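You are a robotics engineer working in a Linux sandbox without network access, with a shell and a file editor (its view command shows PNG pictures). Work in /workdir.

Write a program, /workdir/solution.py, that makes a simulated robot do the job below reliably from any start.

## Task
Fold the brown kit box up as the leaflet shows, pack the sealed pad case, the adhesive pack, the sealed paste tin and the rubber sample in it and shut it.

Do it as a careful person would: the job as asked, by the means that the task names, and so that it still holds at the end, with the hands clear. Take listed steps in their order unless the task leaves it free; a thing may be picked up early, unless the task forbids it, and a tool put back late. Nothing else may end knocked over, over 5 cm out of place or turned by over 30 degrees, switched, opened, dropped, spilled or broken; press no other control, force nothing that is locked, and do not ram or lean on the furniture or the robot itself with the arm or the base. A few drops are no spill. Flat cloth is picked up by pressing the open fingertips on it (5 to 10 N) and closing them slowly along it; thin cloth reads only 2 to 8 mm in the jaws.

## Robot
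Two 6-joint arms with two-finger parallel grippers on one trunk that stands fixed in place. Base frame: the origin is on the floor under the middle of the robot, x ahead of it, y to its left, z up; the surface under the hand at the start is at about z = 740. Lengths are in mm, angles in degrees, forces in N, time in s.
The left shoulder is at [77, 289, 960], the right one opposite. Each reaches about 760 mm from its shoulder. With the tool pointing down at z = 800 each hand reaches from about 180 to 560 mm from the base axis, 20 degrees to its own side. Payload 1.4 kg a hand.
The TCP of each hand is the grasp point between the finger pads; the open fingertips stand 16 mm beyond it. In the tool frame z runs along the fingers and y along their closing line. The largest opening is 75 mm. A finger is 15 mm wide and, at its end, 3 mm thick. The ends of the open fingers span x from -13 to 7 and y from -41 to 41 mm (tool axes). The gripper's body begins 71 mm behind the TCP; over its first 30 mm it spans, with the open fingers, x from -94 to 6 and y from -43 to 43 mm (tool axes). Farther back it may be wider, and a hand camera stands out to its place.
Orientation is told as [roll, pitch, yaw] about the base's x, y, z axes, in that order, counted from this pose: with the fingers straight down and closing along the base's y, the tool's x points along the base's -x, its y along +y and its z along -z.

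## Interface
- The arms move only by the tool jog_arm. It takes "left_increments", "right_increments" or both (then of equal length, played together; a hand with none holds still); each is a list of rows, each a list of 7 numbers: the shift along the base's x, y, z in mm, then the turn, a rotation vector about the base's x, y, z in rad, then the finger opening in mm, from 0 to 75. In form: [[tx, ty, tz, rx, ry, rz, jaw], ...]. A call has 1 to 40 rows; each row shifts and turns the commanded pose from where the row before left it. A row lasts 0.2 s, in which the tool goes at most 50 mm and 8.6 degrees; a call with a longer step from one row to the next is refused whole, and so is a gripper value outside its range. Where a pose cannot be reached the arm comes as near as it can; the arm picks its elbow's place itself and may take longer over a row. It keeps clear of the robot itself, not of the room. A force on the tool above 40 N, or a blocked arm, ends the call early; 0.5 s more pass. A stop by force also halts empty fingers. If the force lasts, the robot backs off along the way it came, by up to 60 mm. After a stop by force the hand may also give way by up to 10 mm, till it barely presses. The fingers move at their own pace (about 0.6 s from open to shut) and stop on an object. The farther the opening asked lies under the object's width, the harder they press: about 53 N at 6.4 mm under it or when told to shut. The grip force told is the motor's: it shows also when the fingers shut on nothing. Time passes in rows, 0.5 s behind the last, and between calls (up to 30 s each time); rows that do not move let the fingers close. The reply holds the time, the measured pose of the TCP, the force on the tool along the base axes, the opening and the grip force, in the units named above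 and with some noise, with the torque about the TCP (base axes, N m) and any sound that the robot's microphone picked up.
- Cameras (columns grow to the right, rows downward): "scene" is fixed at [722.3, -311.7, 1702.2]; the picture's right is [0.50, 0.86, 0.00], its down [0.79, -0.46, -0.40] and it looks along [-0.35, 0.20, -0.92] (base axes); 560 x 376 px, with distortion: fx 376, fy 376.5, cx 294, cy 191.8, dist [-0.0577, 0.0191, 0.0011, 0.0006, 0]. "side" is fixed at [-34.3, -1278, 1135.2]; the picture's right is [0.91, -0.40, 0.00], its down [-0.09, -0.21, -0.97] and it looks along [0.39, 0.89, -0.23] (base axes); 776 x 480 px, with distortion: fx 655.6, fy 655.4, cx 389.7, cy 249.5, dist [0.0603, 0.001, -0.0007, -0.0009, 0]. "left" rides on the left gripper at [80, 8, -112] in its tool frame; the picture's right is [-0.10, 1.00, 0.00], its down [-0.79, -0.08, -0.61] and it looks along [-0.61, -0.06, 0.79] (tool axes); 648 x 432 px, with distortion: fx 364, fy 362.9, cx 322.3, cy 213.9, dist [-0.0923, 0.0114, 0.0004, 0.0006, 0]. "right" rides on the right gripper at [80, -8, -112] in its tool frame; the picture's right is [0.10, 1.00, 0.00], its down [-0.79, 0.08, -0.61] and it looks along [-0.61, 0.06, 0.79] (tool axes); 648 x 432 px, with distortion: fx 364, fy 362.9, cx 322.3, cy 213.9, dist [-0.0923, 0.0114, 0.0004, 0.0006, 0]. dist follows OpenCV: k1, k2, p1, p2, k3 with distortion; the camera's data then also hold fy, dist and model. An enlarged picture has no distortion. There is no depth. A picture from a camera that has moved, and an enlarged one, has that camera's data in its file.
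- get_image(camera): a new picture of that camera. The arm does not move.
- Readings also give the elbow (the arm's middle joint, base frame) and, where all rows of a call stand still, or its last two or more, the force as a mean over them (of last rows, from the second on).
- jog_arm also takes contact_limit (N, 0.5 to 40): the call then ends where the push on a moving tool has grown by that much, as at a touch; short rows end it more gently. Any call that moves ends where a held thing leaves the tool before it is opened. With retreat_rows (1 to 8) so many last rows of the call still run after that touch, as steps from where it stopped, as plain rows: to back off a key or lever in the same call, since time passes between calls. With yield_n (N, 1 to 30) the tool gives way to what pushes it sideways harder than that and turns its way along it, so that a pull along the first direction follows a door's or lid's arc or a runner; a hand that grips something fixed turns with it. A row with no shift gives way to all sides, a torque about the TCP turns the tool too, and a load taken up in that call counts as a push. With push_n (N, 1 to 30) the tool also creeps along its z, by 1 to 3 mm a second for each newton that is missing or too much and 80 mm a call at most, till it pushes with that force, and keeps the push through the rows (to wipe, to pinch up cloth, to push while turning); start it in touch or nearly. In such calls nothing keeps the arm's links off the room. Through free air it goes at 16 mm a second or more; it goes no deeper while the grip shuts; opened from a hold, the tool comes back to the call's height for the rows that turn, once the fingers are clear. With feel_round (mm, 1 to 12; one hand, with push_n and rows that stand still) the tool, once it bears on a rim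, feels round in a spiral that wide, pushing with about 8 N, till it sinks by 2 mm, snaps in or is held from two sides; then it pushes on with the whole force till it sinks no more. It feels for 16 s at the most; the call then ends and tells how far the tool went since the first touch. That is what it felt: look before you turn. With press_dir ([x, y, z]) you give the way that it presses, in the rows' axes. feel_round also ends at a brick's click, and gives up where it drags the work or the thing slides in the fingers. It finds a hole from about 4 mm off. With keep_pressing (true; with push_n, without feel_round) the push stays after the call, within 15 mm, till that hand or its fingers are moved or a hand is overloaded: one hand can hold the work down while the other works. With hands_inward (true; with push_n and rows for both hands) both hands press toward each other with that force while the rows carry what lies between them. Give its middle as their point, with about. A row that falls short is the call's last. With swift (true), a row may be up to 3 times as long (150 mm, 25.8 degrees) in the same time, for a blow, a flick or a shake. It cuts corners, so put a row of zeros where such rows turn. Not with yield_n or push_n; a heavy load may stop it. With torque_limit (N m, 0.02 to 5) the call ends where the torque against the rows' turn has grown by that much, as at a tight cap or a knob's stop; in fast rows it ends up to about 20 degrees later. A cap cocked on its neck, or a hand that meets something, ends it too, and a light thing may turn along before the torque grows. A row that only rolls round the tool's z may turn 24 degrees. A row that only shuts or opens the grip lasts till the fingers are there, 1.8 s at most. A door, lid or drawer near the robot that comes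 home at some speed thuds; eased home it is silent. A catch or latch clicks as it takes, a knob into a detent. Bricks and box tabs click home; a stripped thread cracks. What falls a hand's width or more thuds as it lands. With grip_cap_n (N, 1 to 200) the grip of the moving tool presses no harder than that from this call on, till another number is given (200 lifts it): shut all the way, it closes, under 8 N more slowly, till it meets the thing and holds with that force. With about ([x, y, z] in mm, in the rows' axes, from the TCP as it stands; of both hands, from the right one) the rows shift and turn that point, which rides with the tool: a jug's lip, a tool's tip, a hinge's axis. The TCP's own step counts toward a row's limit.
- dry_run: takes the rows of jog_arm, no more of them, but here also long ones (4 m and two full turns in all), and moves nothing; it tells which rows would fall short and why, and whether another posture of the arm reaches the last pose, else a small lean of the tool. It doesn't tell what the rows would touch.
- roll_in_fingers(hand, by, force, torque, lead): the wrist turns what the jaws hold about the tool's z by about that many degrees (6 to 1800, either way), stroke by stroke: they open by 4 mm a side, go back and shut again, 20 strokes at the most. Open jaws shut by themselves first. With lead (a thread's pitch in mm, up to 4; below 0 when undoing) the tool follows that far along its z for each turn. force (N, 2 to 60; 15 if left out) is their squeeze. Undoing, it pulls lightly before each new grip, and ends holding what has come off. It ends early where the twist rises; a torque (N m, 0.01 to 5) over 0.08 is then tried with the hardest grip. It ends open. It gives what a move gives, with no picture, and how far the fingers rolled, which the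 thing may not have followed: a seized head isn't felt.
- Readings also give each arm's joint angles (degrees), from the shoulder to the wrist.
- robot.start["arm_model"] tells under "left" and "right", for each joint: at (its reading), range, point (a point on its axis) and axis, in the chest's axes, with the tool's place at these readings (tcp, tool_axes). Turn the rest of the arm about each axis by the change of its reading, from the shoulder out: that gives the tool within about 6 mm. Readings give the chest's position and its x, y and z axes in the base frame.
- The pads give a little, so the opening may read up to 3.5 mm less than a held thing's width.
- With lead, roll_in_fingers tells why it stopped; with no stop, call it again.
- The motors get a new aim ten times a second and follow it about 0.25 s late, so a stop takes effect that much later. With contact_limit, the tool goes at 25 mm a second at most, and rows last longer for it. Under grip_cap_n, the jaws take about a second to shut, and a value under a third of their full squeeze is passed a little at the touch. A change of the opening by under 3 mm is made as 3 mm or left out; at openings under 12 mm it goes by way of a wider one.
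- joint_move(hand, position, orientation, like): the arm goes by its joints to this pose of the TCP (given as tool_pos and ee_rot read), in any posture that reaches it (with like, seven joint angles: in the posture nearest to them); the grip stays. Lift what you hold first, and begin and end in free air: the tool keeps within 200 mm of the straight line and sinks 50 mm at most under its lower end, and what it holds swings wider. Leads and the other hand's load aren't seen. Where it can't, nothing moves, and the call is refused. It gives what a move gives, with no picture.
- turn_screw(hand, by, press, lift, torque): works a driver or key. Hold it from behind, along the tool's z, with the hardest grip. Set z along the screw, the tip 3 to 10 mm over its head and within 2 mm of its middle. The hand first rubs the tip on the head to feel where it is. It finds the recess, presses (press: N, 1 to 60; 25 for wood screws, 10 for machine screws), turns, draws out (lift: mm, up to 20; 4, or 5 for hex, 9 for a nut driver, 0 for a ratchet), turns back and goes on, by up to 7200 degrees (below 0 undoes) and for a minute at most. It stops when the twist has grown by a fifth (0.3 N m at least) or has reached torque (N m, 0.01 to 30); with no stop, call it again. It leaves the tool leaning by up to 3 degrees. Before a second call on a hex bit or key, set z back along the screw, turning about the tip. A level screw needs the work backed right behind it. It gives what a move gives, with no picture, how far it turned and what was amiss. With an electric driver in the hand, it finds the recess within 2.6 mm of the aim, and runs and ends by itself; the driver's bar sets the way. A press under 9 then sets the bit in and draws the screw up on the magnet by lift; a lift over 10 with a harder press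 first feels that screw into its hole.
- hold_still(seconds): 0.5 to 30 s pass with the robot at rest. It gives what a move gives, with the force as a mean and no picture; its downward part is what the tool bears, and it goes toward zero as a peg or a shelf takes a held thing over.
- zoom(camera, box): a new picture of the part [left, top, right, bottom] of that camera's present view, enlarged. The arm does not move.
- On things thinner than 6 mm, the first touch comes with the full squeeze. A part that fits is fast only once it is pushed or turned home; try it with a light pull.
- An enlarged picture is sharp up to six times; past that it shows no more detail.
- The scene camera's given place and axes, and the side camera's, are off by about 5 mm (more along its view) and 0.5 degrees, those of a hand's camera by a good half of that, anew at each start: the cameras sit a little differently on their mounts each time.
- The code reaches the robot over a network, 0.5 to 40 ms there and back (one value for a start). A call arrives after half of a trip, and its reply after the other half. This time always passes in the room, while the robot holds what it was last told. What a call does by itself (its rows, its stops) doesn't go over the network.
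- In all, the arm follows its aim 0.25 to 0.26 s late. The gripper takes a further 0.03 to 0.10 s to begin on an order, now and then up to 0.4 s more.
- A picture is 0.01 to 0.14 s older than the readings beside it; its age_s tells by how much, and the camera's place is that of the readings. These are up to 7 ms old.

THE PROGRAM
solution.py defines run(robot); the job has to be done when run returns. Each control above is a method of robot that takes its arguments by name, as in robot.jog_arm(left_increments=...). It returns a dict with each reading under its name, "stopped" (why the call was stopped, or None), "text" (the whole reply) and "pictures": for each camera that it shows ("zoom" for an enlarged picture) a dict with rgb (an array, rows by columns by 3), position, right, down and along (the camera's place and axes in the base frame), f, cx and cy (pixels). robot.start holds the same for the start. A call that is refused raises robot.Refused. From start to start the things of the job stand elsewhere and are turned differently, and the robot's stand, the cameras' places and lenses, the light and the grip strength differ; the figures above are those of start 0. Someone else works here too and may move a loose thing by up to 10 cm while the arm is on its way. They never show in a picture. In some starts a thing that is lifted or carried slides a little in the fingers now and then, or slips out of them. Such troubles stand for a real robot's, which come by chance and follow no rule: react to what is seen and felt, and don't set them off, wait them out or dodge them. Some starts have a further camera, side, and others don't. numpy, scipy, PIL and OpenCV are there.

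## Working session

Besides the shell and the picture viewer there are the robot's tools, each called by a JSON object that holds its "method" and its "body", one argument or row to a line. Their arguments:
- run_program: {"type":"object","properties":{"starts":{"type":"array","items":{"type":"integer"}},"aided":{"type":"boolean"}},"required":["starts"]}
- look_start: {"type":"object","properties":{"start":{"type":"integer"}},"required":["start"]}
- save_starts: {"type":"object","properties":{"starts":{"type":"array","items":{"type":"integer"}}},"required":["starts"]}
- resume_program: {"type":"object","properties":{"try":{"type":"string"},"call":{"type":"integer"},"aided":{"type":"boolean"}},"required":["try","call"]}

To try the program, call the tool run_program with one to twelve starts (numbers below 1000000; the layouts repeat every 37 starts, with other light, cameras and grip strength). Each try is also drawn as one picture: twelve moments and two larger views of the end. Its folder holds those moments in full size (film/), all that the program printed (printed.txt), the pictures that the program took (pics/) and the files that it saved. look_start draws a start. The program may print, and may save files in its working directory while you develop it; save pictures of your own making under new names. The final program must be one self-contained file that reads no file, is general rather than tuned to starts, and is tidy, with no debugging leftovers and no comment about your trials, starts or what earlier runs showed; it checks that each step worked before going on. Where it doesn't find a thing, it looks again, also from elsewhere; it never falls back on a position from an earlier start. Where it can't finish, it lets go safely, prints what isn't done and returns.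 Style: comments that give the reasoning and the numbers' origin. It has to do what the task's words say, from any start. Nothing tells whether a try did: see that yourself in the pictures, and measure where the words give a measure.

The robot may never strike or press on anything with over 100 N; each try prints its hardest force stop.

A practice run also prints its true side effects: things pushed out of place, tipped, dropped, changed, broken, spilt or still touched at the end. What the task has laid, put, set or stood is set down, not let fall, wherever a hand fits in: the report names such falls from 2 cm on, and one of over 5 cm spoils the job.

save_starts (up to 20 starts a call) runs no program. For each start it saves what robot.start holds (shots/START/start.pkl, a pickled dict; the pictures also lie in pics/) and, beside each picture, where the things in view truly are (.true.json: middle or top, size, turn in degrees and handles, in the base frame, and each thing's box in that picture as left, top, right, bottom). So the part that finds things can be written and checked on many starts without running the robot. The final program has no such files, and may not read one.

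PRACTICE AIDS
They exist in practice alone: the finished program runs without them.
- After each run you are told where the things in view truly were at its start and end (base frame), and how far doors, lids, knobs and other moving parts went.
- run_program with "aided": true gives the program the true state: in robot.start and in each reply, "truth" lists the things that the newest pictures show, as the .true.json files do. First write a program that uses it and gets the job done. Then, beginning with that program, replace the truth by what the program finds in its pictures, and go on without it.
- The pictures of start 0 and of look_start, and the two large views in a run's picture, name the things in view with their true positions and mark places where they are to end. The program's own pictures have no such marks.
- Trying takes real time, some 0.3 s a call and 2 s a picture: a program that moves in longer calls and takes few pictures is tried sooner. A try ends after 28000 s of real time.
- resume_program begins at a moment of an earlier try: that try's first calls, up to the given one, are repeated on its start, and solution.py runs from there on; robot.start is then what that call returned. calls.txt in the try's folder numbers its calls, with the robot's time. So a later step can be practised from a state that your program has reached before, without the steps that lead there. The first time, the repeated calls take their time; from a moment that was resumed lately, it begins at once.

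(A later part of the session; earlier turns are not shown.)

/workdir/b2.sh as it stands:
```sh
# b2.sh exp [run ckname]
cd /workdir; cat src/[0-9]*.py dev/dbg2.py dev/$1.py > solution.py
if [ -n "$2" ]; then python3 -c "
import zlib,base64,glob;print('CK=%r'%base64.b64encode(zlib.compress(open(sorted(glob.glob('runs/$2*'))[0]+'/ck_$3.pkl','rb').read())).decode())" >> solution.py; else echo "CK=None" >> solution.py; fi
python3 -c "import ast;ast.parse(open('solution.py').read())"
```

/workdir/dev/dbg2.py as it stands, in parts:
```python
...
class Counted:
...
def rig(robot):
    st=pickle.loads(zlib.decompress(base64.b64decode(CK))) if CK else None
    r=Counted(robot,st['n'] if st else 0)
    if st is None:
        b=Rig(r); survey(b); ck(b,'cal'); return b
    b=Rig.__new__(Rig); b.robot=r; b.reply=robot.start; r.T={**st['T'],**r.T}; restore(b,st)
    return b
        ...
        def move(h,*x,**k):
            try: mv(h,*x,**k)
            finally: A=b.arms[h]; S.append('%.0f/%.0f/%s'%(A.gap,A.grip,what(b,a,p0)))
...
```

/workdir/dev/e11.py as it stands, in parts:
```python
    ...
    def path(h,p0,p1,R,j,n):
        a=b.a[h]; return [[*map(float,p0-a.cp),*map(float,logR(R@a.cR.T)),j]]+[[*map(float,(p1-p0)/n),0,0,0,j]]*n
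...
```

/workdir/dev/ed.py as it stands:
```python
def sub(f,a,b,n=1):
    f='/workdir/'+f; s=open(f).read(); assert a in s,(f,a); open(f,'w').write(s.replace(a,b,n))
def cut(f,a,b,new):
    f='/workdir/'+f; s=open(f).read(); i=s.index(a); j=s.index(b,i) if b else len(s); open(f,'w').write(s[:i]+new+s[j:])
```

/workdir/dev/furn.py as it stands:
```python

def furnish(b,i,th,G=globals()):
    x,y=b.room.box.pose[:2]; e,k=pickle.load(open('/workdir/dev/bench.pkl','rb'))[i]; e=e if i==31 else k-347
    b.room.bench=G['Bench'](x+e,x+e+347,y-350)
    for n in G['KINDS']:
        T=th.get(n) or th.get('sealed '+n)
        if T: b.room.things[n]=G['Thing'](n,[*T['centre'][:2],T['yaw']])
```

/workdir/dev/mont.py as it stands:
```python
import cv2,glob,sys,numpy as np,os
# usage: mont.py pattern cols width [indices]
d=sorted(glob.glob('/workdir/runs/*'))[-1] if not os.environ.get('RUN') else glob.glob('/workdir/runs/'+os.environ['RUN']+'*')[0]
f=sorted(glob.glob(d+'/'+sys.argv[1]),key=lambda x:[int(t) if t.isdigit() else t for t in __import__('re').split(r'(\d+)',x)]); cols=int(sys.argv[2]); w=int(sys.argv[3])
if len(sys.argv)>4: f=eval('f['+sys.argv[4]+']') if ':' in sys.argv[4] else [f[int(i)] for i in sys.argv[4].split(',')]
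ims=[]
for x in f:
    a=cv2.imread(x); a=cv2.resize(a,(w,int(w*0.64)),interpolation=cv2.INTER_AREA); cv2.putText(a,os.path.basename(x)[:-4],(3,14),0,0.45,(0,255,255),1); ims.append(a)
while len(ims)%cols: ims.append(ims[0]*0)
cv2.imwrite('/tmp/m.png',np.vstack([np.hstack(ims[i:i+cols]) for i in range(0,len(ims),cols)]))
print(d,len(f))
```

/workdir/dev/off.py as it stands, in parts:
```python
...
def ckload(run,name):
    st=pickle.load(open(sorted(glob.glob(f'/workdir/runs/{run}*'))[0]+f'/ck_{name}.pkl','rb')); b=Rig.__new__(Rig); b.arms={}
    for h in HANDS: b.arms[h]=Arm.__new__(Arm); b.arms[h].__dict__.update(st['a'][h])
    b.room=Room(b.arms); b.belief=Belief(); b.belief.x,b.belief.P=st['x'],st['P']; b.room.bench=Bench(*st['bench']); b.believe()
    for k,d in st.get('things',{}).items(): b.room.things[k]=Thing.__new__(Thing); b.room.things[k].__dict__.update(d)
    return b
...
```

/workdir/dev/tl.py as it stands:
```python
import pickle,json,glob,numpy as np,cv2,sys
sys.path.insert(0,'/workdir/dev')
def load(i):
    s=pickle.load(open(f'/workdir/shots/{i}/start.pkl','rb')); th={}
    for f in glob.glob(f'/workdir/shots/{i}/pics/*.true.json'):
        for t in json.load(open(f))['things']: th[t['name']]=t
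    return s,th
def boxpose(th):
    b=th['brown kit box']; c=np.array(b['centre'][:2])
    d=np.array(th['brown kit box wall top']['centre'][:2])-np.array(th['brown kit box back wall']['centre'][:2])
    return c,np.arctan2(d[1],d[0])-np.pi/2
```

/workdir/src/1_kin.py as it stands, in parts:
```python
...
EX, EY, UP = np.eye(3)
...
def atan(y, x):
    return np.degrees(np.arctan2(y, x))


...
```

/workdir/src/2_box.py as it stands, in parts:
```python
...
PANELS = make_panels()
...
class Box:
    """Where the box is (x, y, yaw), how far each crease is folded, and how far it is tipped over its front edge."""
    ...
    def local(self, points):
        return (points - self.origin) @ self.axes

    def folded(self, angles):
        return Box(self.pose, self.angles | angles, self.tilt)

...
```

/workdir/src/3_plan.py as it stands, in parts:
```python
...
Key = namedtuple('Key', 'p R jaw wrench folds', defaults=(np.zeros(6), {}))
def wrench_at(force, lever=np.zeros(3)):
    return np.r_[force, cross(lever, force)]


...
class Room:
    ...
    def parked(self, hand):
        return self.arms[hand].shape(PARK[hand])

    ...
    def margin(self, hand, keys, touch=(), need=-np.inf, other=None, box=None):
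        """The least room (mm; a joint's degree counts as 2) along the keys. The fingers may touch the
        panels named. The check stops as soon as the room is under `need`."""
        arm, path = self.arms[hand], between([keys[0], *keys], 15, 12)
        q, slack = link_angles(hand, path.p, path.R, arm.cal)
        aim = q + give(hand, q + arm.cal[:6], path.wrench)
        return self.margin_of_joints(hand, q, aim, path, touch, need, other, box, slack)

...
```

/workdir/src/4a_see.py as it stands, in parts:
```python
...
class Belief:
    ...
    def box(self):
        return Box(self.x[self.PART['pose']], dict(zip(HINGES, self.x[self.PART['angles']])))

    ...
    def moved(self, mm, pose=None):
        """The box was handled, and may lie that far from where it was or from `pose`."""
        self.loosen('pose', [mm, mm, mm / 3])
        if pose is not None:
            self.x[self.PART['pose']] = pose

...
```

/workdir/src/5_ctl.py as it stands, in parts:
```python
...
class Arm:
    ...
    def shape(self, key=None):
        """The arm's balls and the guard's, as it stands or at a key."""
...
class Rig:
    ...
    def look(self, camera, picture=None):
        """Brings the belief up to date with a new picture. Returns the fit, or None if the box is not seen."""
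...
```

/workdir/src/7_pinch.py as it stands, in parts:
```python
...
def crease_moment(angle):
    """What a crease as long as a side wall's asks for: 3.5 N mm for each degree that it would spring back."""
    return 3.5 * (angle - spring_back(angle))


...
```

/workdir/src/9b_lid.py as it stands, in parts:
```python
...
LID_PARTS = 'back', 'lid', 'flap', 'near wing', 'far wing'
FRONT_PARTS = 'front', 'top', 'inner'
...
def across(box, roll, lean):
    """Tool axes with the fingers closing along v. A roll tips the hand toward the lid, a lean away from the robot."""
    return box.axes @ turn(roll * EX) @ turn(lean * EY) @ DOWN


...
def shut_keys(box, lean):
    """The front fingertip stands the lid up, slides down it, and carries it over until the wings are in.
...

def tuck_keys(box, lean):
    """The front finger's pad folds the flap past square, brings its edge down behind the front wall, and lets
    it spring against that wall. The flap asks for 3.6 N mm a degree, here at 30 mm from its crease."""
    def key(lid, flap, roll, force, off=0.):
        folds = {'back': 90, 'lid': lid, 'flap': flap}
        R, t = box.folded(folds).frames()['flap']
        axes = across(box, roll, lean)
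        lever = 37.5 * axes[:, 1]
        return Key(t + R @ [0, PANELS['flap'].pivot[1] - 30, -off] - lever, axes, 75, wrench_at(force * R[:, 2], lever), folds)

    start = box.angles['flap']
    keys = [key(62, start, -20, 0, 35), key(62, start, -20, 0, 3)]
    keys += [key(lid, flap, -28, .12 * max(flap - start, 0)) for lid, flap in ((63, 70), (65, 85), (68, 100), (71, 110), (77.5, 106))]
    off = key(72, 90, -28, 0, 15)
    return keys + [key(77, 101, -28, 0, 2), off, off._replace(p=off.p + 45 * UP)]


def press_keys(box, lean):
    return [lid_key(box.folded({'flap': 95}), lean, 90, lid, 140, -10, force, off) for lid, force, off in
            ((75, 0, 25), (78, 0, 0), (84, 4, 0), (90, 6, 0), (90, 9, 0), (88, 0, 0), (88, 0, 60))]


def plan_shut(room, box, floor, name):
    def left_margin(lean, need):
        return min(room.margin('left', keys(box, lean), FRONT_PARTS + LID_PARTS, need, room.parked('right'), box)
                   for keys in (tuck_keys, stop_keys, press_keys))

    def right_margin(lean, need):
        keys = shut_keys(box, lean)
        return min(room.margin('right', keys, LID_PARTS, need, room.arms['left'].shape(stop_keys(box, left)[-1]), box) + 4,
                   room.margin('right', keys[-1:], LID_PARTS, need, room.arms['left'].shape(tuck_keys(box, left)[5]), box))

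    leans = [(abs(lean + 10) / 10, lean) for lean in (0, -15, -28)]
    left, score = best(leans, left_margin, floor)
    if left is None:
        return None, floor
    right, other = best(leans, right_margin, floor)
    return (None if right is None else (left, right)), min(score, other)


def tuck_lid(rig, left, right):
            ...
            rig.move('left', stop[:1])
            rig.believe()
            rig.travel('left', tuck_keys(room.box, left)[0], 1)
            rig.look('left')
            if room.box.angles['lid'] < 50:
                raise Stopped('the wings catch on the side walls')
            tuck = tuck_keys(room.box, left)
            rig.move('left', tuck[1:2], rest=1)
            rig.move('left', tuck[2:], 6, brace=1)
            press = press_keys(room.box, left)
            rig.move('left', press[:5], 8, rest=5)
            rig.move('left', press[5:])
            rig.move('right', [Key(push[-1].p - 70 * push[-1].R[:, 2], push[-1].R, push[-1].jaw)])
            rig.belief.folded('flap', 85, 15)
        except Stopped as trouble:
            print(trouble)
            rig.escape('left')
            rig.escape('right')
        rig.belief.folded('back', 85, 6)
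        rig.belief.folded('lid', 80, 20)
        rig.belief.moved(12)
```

{"method": "resume_program", "body": {
  "try": "089_start33",
  "call": 664,
  "aided": true
}}

```text
start 33: the program ran to its end; ended at 1506 s after 37 calls; force stops 0; side effects: kit box lid is still touched; kit box flap is still touched; picture: runs/090_start33/film.png
truly, at the start (base frame, mm): brown kit box middle [395.0, -208.0, 741.0], turned 160.0 degrees; sealed pad case middle [507.0, 35.0, 749.0], turned 76.0 degrees; brown kit box inside top [395.0, -210.0, 743.0], turned 160.0 degrees; adhesive pack middle [636.0, 83.0, 750.0], turned -141.0 degrees; sealed paste tin middle [348.0, 70.0, 749.0], turned -6.0 degrees; rubber sample middle [280.0, 130.0, 749.0], turned 110.0 degrees; brown kit box right side middle [284.0, -168.0, 741.0], turned to -0.0 degrees (shut 90.0, open 0.0); brown kit box front wall middle [434.0, -102.0, 741.0], turned to -0.0 degrees (shut 90.0, open 0.0); brown kit box right front ear middle [323.0, -62.0, 741.0], turned to -0.0 degrees (shut 90.0, open 0.0); brown kit box wall top middle [445.0, -74.0, 741.0], turned to -0.0 degrees (shut 90.0, open 0.0); brown kit box back wall middle [357.0, -315.0, 741.0], turned to -0.0 degrees (shut 90.0, open 0.0); brown kit box inner wall middle [455.0, -46.0, 741.0], turned to -0.0 degrees (shut 90.0, open 0.0); brown kit box right back ear middle [246.0, -273.0, 741.0], turned to 0.0 degrees (shut 90.0, open 0.0); brown kit box left side middle [506.0, -249.0, 741.0], turned to 0.0 degrees (shut 90.0, open 0.0); brown kit box left front ear middle [545.0, -143.0, 741.0], turned to -0.0 degrees (shut 90.0, open 0.0); brown kit box left back ear middle [468.0, -354.0, 741.0], turned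 to 0.0 degrees (shut 90.0, open 0.0)
truly, at the end (base frame, mm): brown kit box middle [341.0, -16.0, 741.0], turned 180.0 degrees; sealed pad case middle [507.0, 35.0, 749.0], turned 76.0 degrees; brown kit box inside top [341.0, -18.0, 743.0], turned 180.0 degrees; adhesive pack middle [636.0, 83.0, 750.0], turned -141.0 degrees; sealed paste tin middle [346.0, 95.0, 749.0], turned -9.0 degrees; rubber sample middle [280.0, 130.0, 749.0], turned 110.0 degrees; brown kit box lid flap middle [341.0, -106.0, 931.0], turned to 69.7 degrees (shut 90.0, open 0.0); brown kit box lid middle [341.0, -139.0, 846.0], turned to 71.3 degrees (shut 90.0, open 0.0); brown kit box right lid wing middle [253.0, -118.0, 847.0], turned to 88.5 degrees (shut 90.0, open 0.0); brown kit box left lid wing middle [427.0, -118.0, 847.0], turned to 91.2 degrees (shut 90.0, open 0.0); brown kit box right back ear middle [278.0, -95.0, 768.0], turned to 98.1 degrees (shut 90.0, open 0.0); brown kit box back wall middle [341.0, -127.0, 753.0], turned to 26.6 degrees (shut 90.0, open 0.0); brown kit box left back ear middle [403.0, -96.0, 768.0], turned to 96.3 degrees (shut 90.0, open 0.0); brown kit box right side middle [249.0, -16.0, 768.0], turned to 89.5 degrees (shut 90.0, open 0.0); brown kit box left side middle [433.0, -16.0, 768.0], turned to 89.6 degrees (shut 90.0, open 0.0); brown kit box wall top middle [341.0, 67.0, 795.0], turned to 85.8 degrees (shut 90.0, open 0.0)
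truly, parts that move: brown kit box right side turns from 90 (shut) to 0 (open) degrees: -0 at the start, -0 to 89.8 on the way, 89.5 at the end; brown kit box front wall turns from 90 (shut) to 0 (open) degrees: -0 at the start, -0 to 89.9 on the way, 89.5 at the end; brown kit box right front ear turns from 90 (shut) to 0 (open) degrees: -0 at the start, -0 to -0 on the way, -0 at the end; brown kit box wall top turns from 90 (shut) to 0 (open) degrees: -0 at the start, -0 to 89.3 on the way, 85.8 at the end; brown kit box back wall turns from 90 (shut) to 0 (open) degrees: -0 at the start, -2.1 to 90.5 on the way, 26.6 at the end; brown kit box inner wall turns from 90 (shut) to 0 (open) degrees: -0 at the start, -0 to 93.4 on the way, 93.4 at the end; brown kit box right back ear turns from 90 (shut) to 0 (open) degrees: 0 at the start, 0 to 109.7 on the way, 98.1 at the end; brown kit box left side turns from 90 (shut) to 0 (open) degrees: 0 at the start, 0 to 89.9 on the way, 89.6 at the end
tuck_lid (0, -15)
l 41,5,54,88,91 T0 0 0 0 | 
r 41,5,54,88,91 T0 0 0 0 | r 80,9,54,88,91 T4 0 -4 0 | r 90,12,54,88,91 T0 0 -2 0 | r 90,41,54,88,91 T0 0 -2 0 | r 90,43,54,88,91 T0 1 -2 1 | r 90,60,54,88,91 T0 1 -2 1 | r 90,61,54,88,91 T0 1 -3 1 | 
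l 90,61,54,88,91 T0 1 -1 1 | 
   look 679 left 0.93 top:90/86~0
l 90,61,54,88,91 T0 1 -1 1 | 
l 90,64,66,88,91 T0 -2 -3 2 | l 89,64,86,88,91 T0 0 -2 1 | l 90,66,108,88,91 T0 0 -2 0 | l 87,64,132,88,91 T0 2 3 -1 | l 88,53,109,88,91 T0 2 13 -3 | l 90,55,67,88,91 T0 1 17 -3 | l 81,52,67,88,91 T0 -1 57 -2 | l 69,45,67,88,91 T0 0 83 0 | 
l 36,68,70,88,91 T0 1 93 1 | l 10,93,70,88,91 T0 -1 112 0 | l 8,94,73,88,91 T0 0 112 0 | l -0,101,76,88,91 T0 1 114 0 | l -0,101,76,89,91 T0 1 114 0 | 
l -0,101,76,89,91 T0 1 114 0 | l 26,72,70,88,91 T0 -3 140 0 | 
r 26,72,70,88,91 T0 -3 140 0 | 
26,72,70,88,91
27,71,70,88,91
CK shut 701
```

```bash
cd /workdir; python3 - <<'E'
import sys; sys.path.insert(0,'dev')
from ed import *
cut('src/9b_lid.py','def tuck_keys(','def plan_shut(','''def tuck_keys(box, lean, slip=0.):
    """One fingertip folds the flap past square while the other one brings the lid down, until the flap's edge
    is behind the front wall. The hand then rolls the first one out, and presses the lid home with the second.
    `slip` is how far the hand was seen to be ahead of its aim."""
    gap, radius, start = 58, 32, box.angles['flap']

    def key(lid, flap, off=0., roll=None, press=1.):
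        folds = {'back': 90, 'lid': lid, 'flap': flap}
        frames = box.folded(folds).frames()
        (R, t), (top, corner) = frames['flap'], frames['lid']
        if roll is None:
            tip = t + R @ [0, PANELS['flap'].pivot[1] - radius, 0]
            axes = across(box, 90 - lid - np.degrees(np.arcsin((tip - corner) @ top[:, 2] / gap)), lean)
            push = min(3.5 * max(flap - start, 0), crease_moment(flap)) / radius * .85
        else:
            axes, push = across(box, roll, lean), 0
            tip = corner + top @ [0, PANELS['lid'].pivot[1] - 108, 0] + gap * axes[:, 1]
        lever = gap / 2 * axes[:, 1]
        return Key(tip - lever + off * UP + slip * box.axes[:, 1], axes, gap,
                   wrench_at(push * R[:, 2], lever) + wrench_at(press * top[:, 2], -lever), folds)

    return ([key(62, start, 40, press=0), key(62, start, 5, press=0), key(63, 70, press=0), key(65, 85, press=0), key(68, 106)]
            + [key(72, 110), key(78, 108), key(80, 98, roll=-8, press=2), key(84, 94, roll=8, press=4)]
            + [key(90, 90, off, 15, press) for off, press in ((0, 6), (0, 10), (3, 0), (60, 0))])


''')
sub('src/9b_lid.py',"(tuck_keys, stop_keys, press_keys)","(tuck_keys, stop_keys)")
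sub('src/9b_lid.py',"""            rig.move('left', tuck[2:], 6, brace=1)
            press = press_keys(room.box, left)
            rig.move('left', press[:5], 8, rest=5)
            rig.move('left', press[5:])
""","""            rig.move('left', tuck[2:5], 6, rest=2, brace=.6)
            rig.belief.folded('flap', 106, 8)
            rig.belief.folded('lid', 68, 3)
            rig.belief.moved(3)
            rig.look('left')
            print('SEEN', room.box.angles['lid'], room.box.angles['flap'])
            rig.move('left', tuck[5:11], 6, rest=5, brace=.6)
            rig.move('left', tuck[11:])
""")
E
cat > /tmp/t.py <<'E'
import sys; sys.path.insert(0,'/workdir/dev')
from off import *
b=ckload('089','up'); box=b.room.box
for k in tuck_keys(box,0):
    print(box.local(k.p+k.R[:,1]*29).round(),box.local(k.p-k.R[:,1]*29).round(),round(atan(k.R[2,1],k.R[1,1])),k.wrench[:3].round(1),k.folds)
print(plan_shut(b.room,box,-99,'lid'),b.room.why)
E
sh b2.sh z8 089 up; cat dev/off.py | head -50; python3 /tmp/t.py
```

```text
import sys,pickle,glob,json,time
for f in sorted(glob.glob('/workdir/src/[0-9]*.py')): exec(compile(open(f).read(),f,'exec'))
np.set_printoptions(precision=1,suppress=True,linewidth=200)
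exec(open('/workdir/dev/tl.py').read())
class FR:
    def __init__(s,st): s.start=st
def setpose(a,key):
    q=link_angles(a.hand,key.p,key.R,a.cal)[0]; a.q=a.goal=q; a.aim=q+give(a.hand,q,key.wrench); a.jaw=key.jaw; a.p,a.R=fk(a.hand,q)[:2]; a.sent=(a.p,a.R)
exec(open('/workdir/dev/furn.py').read())
def fake(i):
    s,th=load(i); c,y=boxpose(th); b=Rig(FR(s)); b.room.box=Box([*c,wrap(np.degrees(y))]); furnish(b,i,th)
    for h in HANDS: setpose(b.arms[h],PARK[h])
    return b
def overlay(bel,pic,fit=None):
    eye,axes=bel.camera(pic); e=visible_edges(bel.box(),eye); q=pic.pixels(e.point,eye,axes)
    im=((np.exp(pic.logs)-12)*(.6+.4*pic.free[...,None])).clip(0,255).astype(np.uint8)[...,::-1].copy()
    for (x,y),w,o in zip(q,e.wide,e.outline): cv2.circle(im,(int(x*8),int(y*8)),9,(0,0,255) if w else (255,0,255) if o else (255,80,0),-1,cv2.LINE_AA,3)
    return im
def sheet(ims,cols,w=480):
    ims=[cv2.resize(a,(w,w*2//3),interpolation=cv2.INTER_AREA) for a in ims]
    while len(ims)%cols: ims.append(ims[0]*0)
    cv2.imwrite('/tmp/m.png',np.vstack([np.hstack(ims[i:i+cols]) for i in range(0,len(ims),cols)]))
import zlib,os
def looks(run):
    d=sorted(glob.glob(f'/workdir/runs/{run}*'))[0]; L=pickle.loads(zlib.decompress(open(d+'/looks.pkl','rb').read())); J=[]
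    for f in sorted(glob.glob(d+'/pics/*.json'),key=lambda f:int(os.path.basename(f).split('_')[0])):
        if 'true' in f or 'zoom' in f: continue
        j=json.load(open(f)); J.append((f,j))
    out=[]; k=0
    for cam,links,free,x,P,x1,(pos,truth) in L:
        m=[i for i in range(len(J)) if J[i][0].endswith(cam+'.json') and norm(np.array(J[i][1]['position'])-pos)<.08]
        if not m or cam=='scene': out.append(None); continue
        i=next((i for i in m if i>k),m[-1]); k=i; f,j=J[i]
        def make(f=f,j=j,cam=cam,links=links,free=free,x=x,P=P):
            j=dict(j,rgb=cv2.imread(f[:-4]+'png')[...,::-1]); p=Picture(cam,j); p.links=links; p.free=np.unpackbits(free)[:p.free.size].reshape(p.free.shape).astype(np.float32)
            b=Belief(); b.x,b.P=x.copy(),P.astype(float); return p,b
        out.append((os.path.basename(f)[:-5],make,truth,x1))
    return [o for o in out if o]
def ckload(run,name):
    st=pickle.load(open(sorted(glob.glob(f'/workdir/runs/{run}*'))[0]+f'/ck_{name}.pkl','rb')); b=Rig.__new__(Rig); b.arms={}
    for h in HANDS: b.arms[h]=Arm.__new__(Arm); b.arms[h].__dict__.update(st['a'][h])
    b.room=Room(b.arms); b.belief=Belief(); b.belief.x,b.belief.P=st['x'],st['P']; b.room.bench=Bench(*st['bench']); b.believe()
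    for k,d in st.get('things',{}).items(): b.room.things[k]=Thing.__new__(Thing); b.room.things[k].__dict__.update(d)
    return b
def JT(hand,q):
    p,R,P,A=fk(hand,q); return np.concatenate([cross(A,p-R@TIP-P)/1000,A],-1)
[ -0.  87. 159.] [ -0.  29. 158.] 1 [ 0.  0. -0.] {'back': 90, 'lid': 62, 'flap': np.float64(54.10245023342797)}
[ -0.  87. 124.] [ -0.  29. 123.] 1 [ 0.  0. -0.] {'back': 90, 'lid': 62, 'flap': np.float64(54.10245023342797)}
[  0.  83. 108.] [ -0.  25. 114.] -5 [ 0.  -1.  -1.1] {'back': 90, 'lid': 63, 'flap': 70}
[ 0. 79. 97.] [  0.  21. 107.] -10 [ 0.  -2.5 -1.4] {'back': 90, 'lid': 65, 'flap': 85}
[-0. 69. 84.] [-0. 13. 97.] -12 [ 0.1 -3.7 -1.4] {'back': 90, 'lid': 68, 'flap': 106}
[ 0. 69. 73.] [ 0. 13. 89.] -16 [ 0.1 -3.9 -0.8] {'back': 90, 'lid': 72, 'flap': 110}
[ 0. 71. 57.] [-0. 17. 78.] -22 [ 0.1 -3.9 -0.5] {'back': 90, 'lid': 78, 'flap': 108}
[ 0. 77. 67.] [-0. 20. 75.] -8 [-0.   0.3 -2. ] {'back': 90, 'lid': 80, 'flap': 98}
[ 0. 78. 76.] [-0. 21. 68.] 8 [-0.   0.4 -4. ] {'back': 90, 'lid': 84, 'flap': 94}
[-0. 78. 71.] [-0. 22. 56.] 15 [-0.  0. -6.] {'back': 90, 'lid': 90, 'flap': 90}
[-0. 78. 71.] [-0. 22. 56.] 15 [ -0.   0. -10.] {'back': 90, 'lid': 90, 'flap': 90}
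[-0. 78. 74.] [-0. 22. 59.] 15 [ 0.  0. -0.] {'back': 90, 'lid': 90, 'flap': 90}
[ -0.  78. 131.] [ -0.  22. 116.] 15 [ 0.  0. -0.] {'back': 90, 'lid': 90, 'flap': 90}
(None, -99) {'reach': np.float64(246.4230373857389), 'joints': np.float64(63.204824318359556), 'platform': np.float64(-26.172286946245436), 'strain': np.float64(112.0), 'table': np.float64(59.0606354453098), 'clutter': np.float64(60.83884802310325)}
```

```bash
cd /workdir; cat > /tmp/t.py <<'E'
import sys; sys.path.insert(0,'/workdir/dev')
from off import *
b=ckload('089','up'); box=b.room.box; room=b.room; print(box.pose)
def w(): k=min(room.why,key=room.why.get); return k,round(room.why[k])
for lean in (10,0,-15):
    for f in (tuck_keys,stop_keys):
        room.margin('left',f(box,lean),FRONT_PARTS+LID_PARTS,-np.inf,room.parked('right'),box); print(lean,f.__name__,w())
    for rl in (0,-15,-28):
        ks=shut_keys(box,rl); out=[]
        for i in (5,8,10):
            room.margin('right',ks[-1:],LID_PARTS,-np.inf,room.arms['left'].shape(tuck_keys(box,lean)[i]),box); out.append(w())
        print('   r',rl,out)
E
python3 /tmp/t.py
```

```text
[ 347.9 -155.7    0.8]
10 tuck_keys ('reach', -86)
10 stop_keys ('far front ear', 20)
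   r 0 [('far back ear', 32), ('far back ear', 32), ('far back ear', 32)]
   r -15 [('platform', 20), ('platform', 20), ('platform', 20)]
   r -28 [('platform', -4), ('platform', -4), ('platform', -4)]
0 tuck_keys ('reach', -67)
0 stop_keys ('far front ear', 28)
   r 0 [('far back ear', 32), ('far back ear', 32), ('far back ear', 32)]
   r -15 [('platform', 20), ('platform', 20), ('platform', 20)]
   r -28 [('platform', -4), ('platform', -4), ('platform', -4)]
-15 tuck_keys ('reach', -36)
-15 stop_keys ('platform', 5)
   r 0 [('far back ear', 32), ('far back ear', 32), ('far back ear', 32)]
   r -15 [('platform', 20), ('platform', 20), ('platform', 20)]
   r -28 [('platform', -4), ('platform', -4), ('platform', -4)]
```

```bash
cd /workdir; python3 - <<'E'
import sys; sys.path.insert(0,'dev')
from ed import *
sub('src/9b_lid.py',"key(84, 94, roll=8, press=4)","key(84, 94, roll=2, press=4)")
sub('src/9b_lid.py',"key(90, 90, off, 15, press)","key(90, 90, off, 7, press)")
sub('src/9b_lid.py',"(3, 0), (60, 0))","(3, 0), (40, 0))")
E
cat > /tmp/t.py <<'E'
import sys; sys.path.insert(0,'/workdir/dev')
from off import *
b=ckload('089','up'); box=b.room.box; room=b.room; room.things={}
for y in (-150,-110,-70,-30,10):
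    print(y,[ (lambda r:(r[0],round(r[1])))(plan_shut(room,Box([x,y,0],box.angles),-99,'lid')) for x in (330,370,410,450)])
E
python3 /tmp/t.py; sh b2.sh z8 089 up
```

```text
-150 [(None, -99), (None, -99), ((-28, -15), 6), (None, -99)]
-110 [((0, 0), 4), ((-15, -15), 8), ((-28, -15), 6), ((-28, -15), 6)]
-70 [((0, 0), 7), ((-15, -15), 8), ((-15, -15), 8), ((-28, -15), 6)]
-30 [((0, 0), 7), ((-15, -15), 8), ((-15, -15), 8), ((-15, -15), 8)]
10 [((0, 0), 7), ((-15, -15), 8), ((-15, -15), 8), ((-15, -15), 8)]
```

{"method": "resume_program", "body": {
  "try": "089_start33",
  "call": 664,
  "aided": true
}}

```text
start 33: the program ran to its end; ended at 1509 s after 34 calls; force stops 0; side effects: none; picture: runs/091_start33/film.png
truly, at the start (base frame, mm): brown kit box middle [395.0, -208.0, 741.0], turned 160.0 degrees; sealed pad case middle [507.0, 35.0, 749.0], turned 76.0 degrees; brown kit box inside top [395.0, -210.0, 743.0], turned 160.0 degrees; adhesive pack middle [636.0, 83.0, 750.0], turned -141.0 degrees; sealed paste tin middle [348.0, 70.0, 749.0], turned -6.0 degrees; rubber sample middle [280.0, 130.0, 749.0], turned 110.0 degrees; brown kit box right side middle [284.0, -168.0, 741.0], turned to -0.0 degrees (shut 90.0, open 0.0); brown kit box front wall middle [434.0, -102.0, 741.0], turned to -0.0 degrees (shut 90.0, open 0.0); brown kit box right front ear middle [323.0, -62.0, 741.0], turned to -0.0 degrees (shut 90.0, open 0.0); brown kit box wall top middle [445.0, -74.0, 741.0], turned to -0.0 degrees (shut 90.0, open 0.0); brown kit box back wall middle [357.0, -315.0, 741.0], turned to -0.0 degrees (shut 90.0, open 0.0); brown kit box inner wall middle [455.0, -46.0, 741.0], turned to -0.0 degrees (shut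 90.0, open 0.0); brown kit box right back ear middle [246.0, -273.0, 741.0], turned to 0.0 degrees (shut 90.0, open 0.0); brown kit box left side middle [506.0, -249.0, 741.0], turned to 0.0 degrees (shut 90.0, open 0.0); brown kit box left front ear middle [545.0, -143.0, 741.0], turned to -0.0 degrees (shut 90.0, open 0.0); brown kit box left back ear middle [468.0, -354.0, 741.0], turned to 0.0 degrees (shut 90.0, open 0.0)
truly, at the end (base frame, mm): brown kit box middle [344.0, -155.0, 741.0], turned 179.0 degrees; sealed pad case middle [507.0, 35.0, 749.0], turned 76.0 degrees; adhesive pack middle [636.0, 83.0, 750.0], turned -141.0 degrees; sealed paste tin middle [348.0, 70.0, 749.0], turned -6.0 degrees; rubber sample middle [280.0, 130.0, 749.0], turned 110.0 degrees; brown kit box wall top middle [346.0, -72.0, 795.0], turned to 85.8 degrees (shut 90.0, open 0.0); brown kit box lid middle [344.0, -163.0, 791.0], turned to 94.6 degrees (shut 90.0, open 0.0); brown kit box inner wall middle [345.0, -76.0, 769.0], turned to 93.5 degrees (shut 90.0, open 0.0); brown kit box lid flap middle [345.0, -80.0, 766.0], turned to 85.2 degrees (shut 90.0, open 0.0); brown kit box front wall middle [346.0, -69.0, 768.0], turned to 89.5 degrees (shut 90.0, open 0.0); brown kit box back wall middle [342.0, -243.0, 768.0], turned to 87.7 degrees (shut 90.0, open 0.0); brown kit box right back ear middle [280.0, -238.0, 768.0], turned to 89.5 degrees (shut 90.0, open 0.0); brown kit box left front ear middle [408.0, -73.0, 768.0], turned to 89.6 degrees (shut 90.0, open 0.0); brown kit box right lid wing middle [256.0, -158.0, 770.0], turned to 88.1 degrees (shut 90.0, open 0.0); brown kit box right side middle [252.0, -154.0, 768.0], turned to 89.7 degrees (shut 90.0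, open 0.0); brown kit box left back ear middle [405.0, -240.0, 768.0], turned to 89.5 degrees (shut 90.0, open 0.0)
truly, parts that move: brown kit box right side turns from 90 (shut) to 0 (open) degrees: -0 at the start, -0 to 89.7 on the way, 89.7 at the end; brown kit box front wall turns from 90 (shut) to 0 (open) degrees: -0 at the start, -0 to 89.5 on the way, 89.5 at the end; brown kit box right front ear turns from 90 (shut) to 0 (open) degrees: -0 at the start, -0 to -0 on the way, -0 at the end; brown kit box wall top turns from 90 (shut) to 0 (open) degrees: -0 at the start, -0 to 86.5 on the way, 85.8 at the end; brown kit box back wall turns from 90 (shut) to 0 (open) degrees: -0 at the start, -0 to 90.5 on the way, 87.7 at the end; brown kit box inner wall turns from 90 (shut) to 0 (open) degrees: -0 at the start, -0 to 93.5 on the way, 93.5 at the end; brown kit box right back ear turns from 90 (shut) to 0 (open) degrees: 0 at the start, 0 to 90.6 on the way, 89.5 at the end; brown kit box left side turns from 90 (shut) to 0 (open) degrees: 0 at the start, 0 to 89.7 on the way, 89.7 at the end
tuck_lid (-15, -15)
l 41,5,54,88,91 T0 0 0 0 | 
r 41,5,54,88,91 T0 0 0 0 | r 81,9,54,88,91 T4 0 -4 0 | r 90,12,54,88,91 T0 -1 -2 0 | r 90,42,54,88,91 T0 -1 -2 0 | r 90,43,54,88,91 T0 0 -3 0 | r 90,60,54,88,91 T0 0 -3 0 | r 90,62,54,88,91 T0 0 -3 0 | 
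l 90,62,54,88,91 T0 0 -2 0 | 
   look 679 left 0.77 top:90/86~0
l 90,62,54,88,91 T0 0 -1 0 | 
l 90,66,58,88,91 T0 0 -4 0 | l 90,68,74,88,91 T0 0 -4 0 | l 90,70,100,88,91 T0 0 -4 0 | 
   look 684 left 0.74 top:90/86~0
SEEN 69.16843769092954 101.47441279253007
l 89,74,104,88,91 T0 0 -4 0 | l 89,80,105,88,91 T0 0 -4 0 | l 87,83,92,88,91 T0 2 -1 -1 | l 88,92,88,88,91 T0 1 2 -1 | l 88,95,85,88,91 T0 0 3 -1 | l 88,95,85,88,91 T0 0 3 -1 | 
l 88,95,85,88,91 T0 0 3 -1 | l 88,95,85,88,91 T0 0 3 -1 | 
r 88,95,85,88,91 T0 0 3 -1 | 
88,95,85,88,91
88,95,85,88,91
CK shut 698
```

```bash
cd /workdir; RUN=091 python3 dev/mont.py 'pics/*zoom.png' 1 800
```

```text
/workdir/runs/091_start33 1
```

View /tmp/m.png

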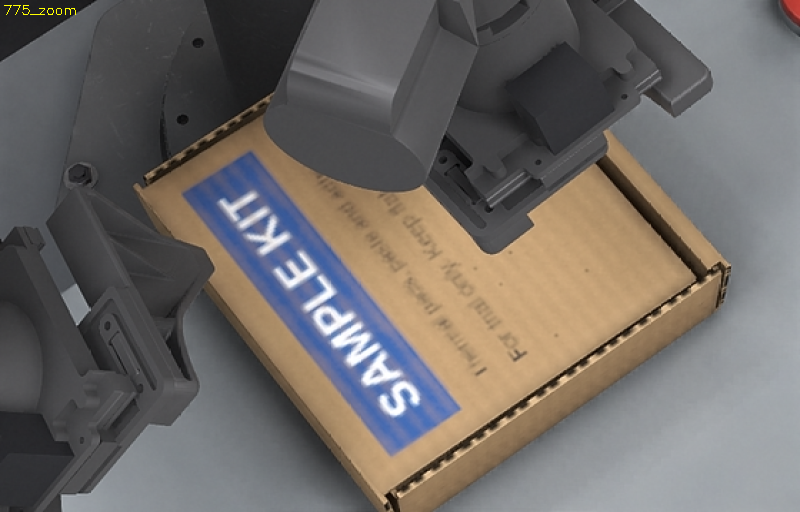

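```bash
cd /workdir; for r in 077 079 081; do echo == $r; cut -c1-170 runs/${r}_start33/printed.txt | tail -22; done; cat dev/z1.py | tail -20
```

```text
== 077
left hand: stopped in row 27 (left hand): the arm was blocked; the com
13 88.1,76.1,75.6,87.9,87.7
14 88.5,76.5,82.3,88.1,87.9
15 89.2,75.5,94.5,88.3,88.0
left hand: stopped in row 3 (left hand): the held thing left the tool;
16 89.9,69.4,109.2,88.3,88.5
17 89.9,72.3,107.9,88.4,88.4
CK sq0 243
view 317
90.0,72.8,107.4,88.5,88.5
CK sq 249
== 079
lag [-1.4  5.1 -0.5  4.2 -0.9 -4. ]
[(np.float64(7.9), (75, 15, 10), 'arm'), (np.float64(-1.5), (65, 15, 10), 'arm'), (np.float64(-3.3), (75, 15, 0), 'guard'), (np.float64(-5.9), (65, 15, 0), 'guard')]
L 8.8 24.0 89.9,72.5,107.7,88.5,88.5
0 90.0,72.6,107.6,88.5,88.5 [64.  80.9 63.8] F-5 [-1.6, -1.4, -1.9] 8.8 24.4 []
1 90.3,72.9,107.3,88.5,88.5 [68.1 83.9 55.8] F5 [-0.6, -1.1, 7.2] 8.8 24.4 []
2 90.3,72.9,107.3,88.5,88.5 [67.8 83.7 55. ] F10 [-1.5, -0.4, 12.0] 8.8 24.7 []
3 90.3,72.9,107.3,88.5,88.5 [67.5 83.9 54.1] F13 [-2.0, -0.4, 16.1] 8.8 24.6 []
4 90.3,73.1,107.1,88.5,88.5 [67.7 83.2 53.4] F17 [-1.2, -1.3, 19.4] 8.8 24.7 []
5 90.3,73.5,106.7,88.5,88.5 [68.1 82.2 52.8] F22 [-1.6, -1.0, 24.8] 8.8 25.0 []
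6 90.3,74.3,105.9,88.6,88.6 [65.9 82.4 51.1] F25 [-2.2, -1.3, 27.1] 8.8 24.3 []
7 90.3,75.4,104.9,88.6,88.6 [64.5 81.  46.4] F29 [-3.9, -1.6, 29.8] 8.8 24.7 []
8 90.3,77.4,102.9,88.7,88.7 [64.2 80.9 45.5] F33 [-1.2, -1.7, 32.7] 8.8 24.2 []
CK pressed 266
off 90.3,78.4,101.9,88.8,88.8
open 89.6,77.6,101.5,88.6,88.6
end 89.6,77.6,101.5,88.6,88.6
== 081
CK latched 273
0 89.6,77.6,101.4,88.6,88.6 [ 1.4 85.5 64. ] -2.0 []
   SOUND heard click, click 510.7
1 89.9,81.0,98.2,88.8,88.8 [ 0.5 84.5 54.7] 8.5 ['heard: click, click']
2 89.9,81.0,98.1,88.8,88.8 [-0.2 84.4 54.3] 13.2 []
3 90.1,81.0,98.1,88.8,88.8 [-0.3 84.  53.8] 18.2 []
4 90.5,85.3,93.9,89.0,89.0 [-0.2 83.3 52.9] 20.5 []
5 90.5,88.3,90.9,89.2,89.2 [-0.2 82.9 52.1] 24.7 []
6 90.5,89.0,90.2,89.2,89.2 [-1.8 82.2 50.4] 27.6 []
7 90.5,89.2,90.0,89.2,89.2 [-2.9 80.4 46.8] 30.7 []
8 90.5,89.5,89.7,89.2,89.2 [-3.3 80.7 46.4] 35.0 []
90.5,89.8,89.4,89.3,89.3 []
off 89.5,89.8,89.4,89.3,89.3
89.5,89.8,89.4,89.3,89.3
CK front 291
    rg=np.random.default_rng(0); arm=b.arms[h]; place,axes=MOUNT[h]; out=[]
    for dx,dy,z,spin,tilt,side in rg.uniform([-150,-200,0,-180,0,0],[150,50,150,180,45,360],(n*4,6)):
        p=P+[dx,dy,z]; R=tool(spin,tilt,side); c=p+R@place; C=(P-c)@(R@axes)
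        if C[2]<50 or abs(C[0]/C[2])>.6 or not -.45<C[1]/C[2]<.1: continue
        d=norm(c-P); out.append((d+600*(1-(c-P)@want/d),Key(p,R,75)))
    for s,k in sorted(out,key=lambda o:o[0]):
        if b.room.margin(h,[k],need=15)>15 and b.route(h,k)[0]>8: print('view',round(s)); return k
def hz(b,h,P,half):
    pic=b.picture(h); eye,axes=b.belief.camera(pic); C=(P-eye)@axes; u,v=364*C[:2]/C[2]+[322,214]; w=half*364/C[2]
    b.robot.zoom(camera=h,box=[float(u-w),float(v-w*2/3),float(u+w),float(v+w*2/3)])
def H(b): d=hinges(b); return ','.join('%.1f'%d[k] for k in ('front','top','inner','near','far'))
def run(robot):
    b=rig(robot)
    grip,pin=(-30, 1, -15, 42), ('far', 0, 1, 0); keys=front_keys(b.room.box,*grip); A=b.arms['left']; p0=tpose(b)
    for i,k in enumerate(keys[1:18]):
        mv(b,'left',[k],6,rest=25 if i==9 else 1 if i<8 else 3)
        i>11 and print(i+1,H(b))
    let_go(b,pin); truthify(b); ck(b,'sq0'); box=b.room.box; P=box.point(50,80,3)
    w=box.axes@[0,-.7,.7]; b.travel('right',closeview(b,'right',P,w),2); b.look('right'); box=b.room.box
    hz(b,'right',box.point(50,80,3),35); hz(b,'right',box.point(60,80,30),60); print(H(b)); ck(b,'sq')
```

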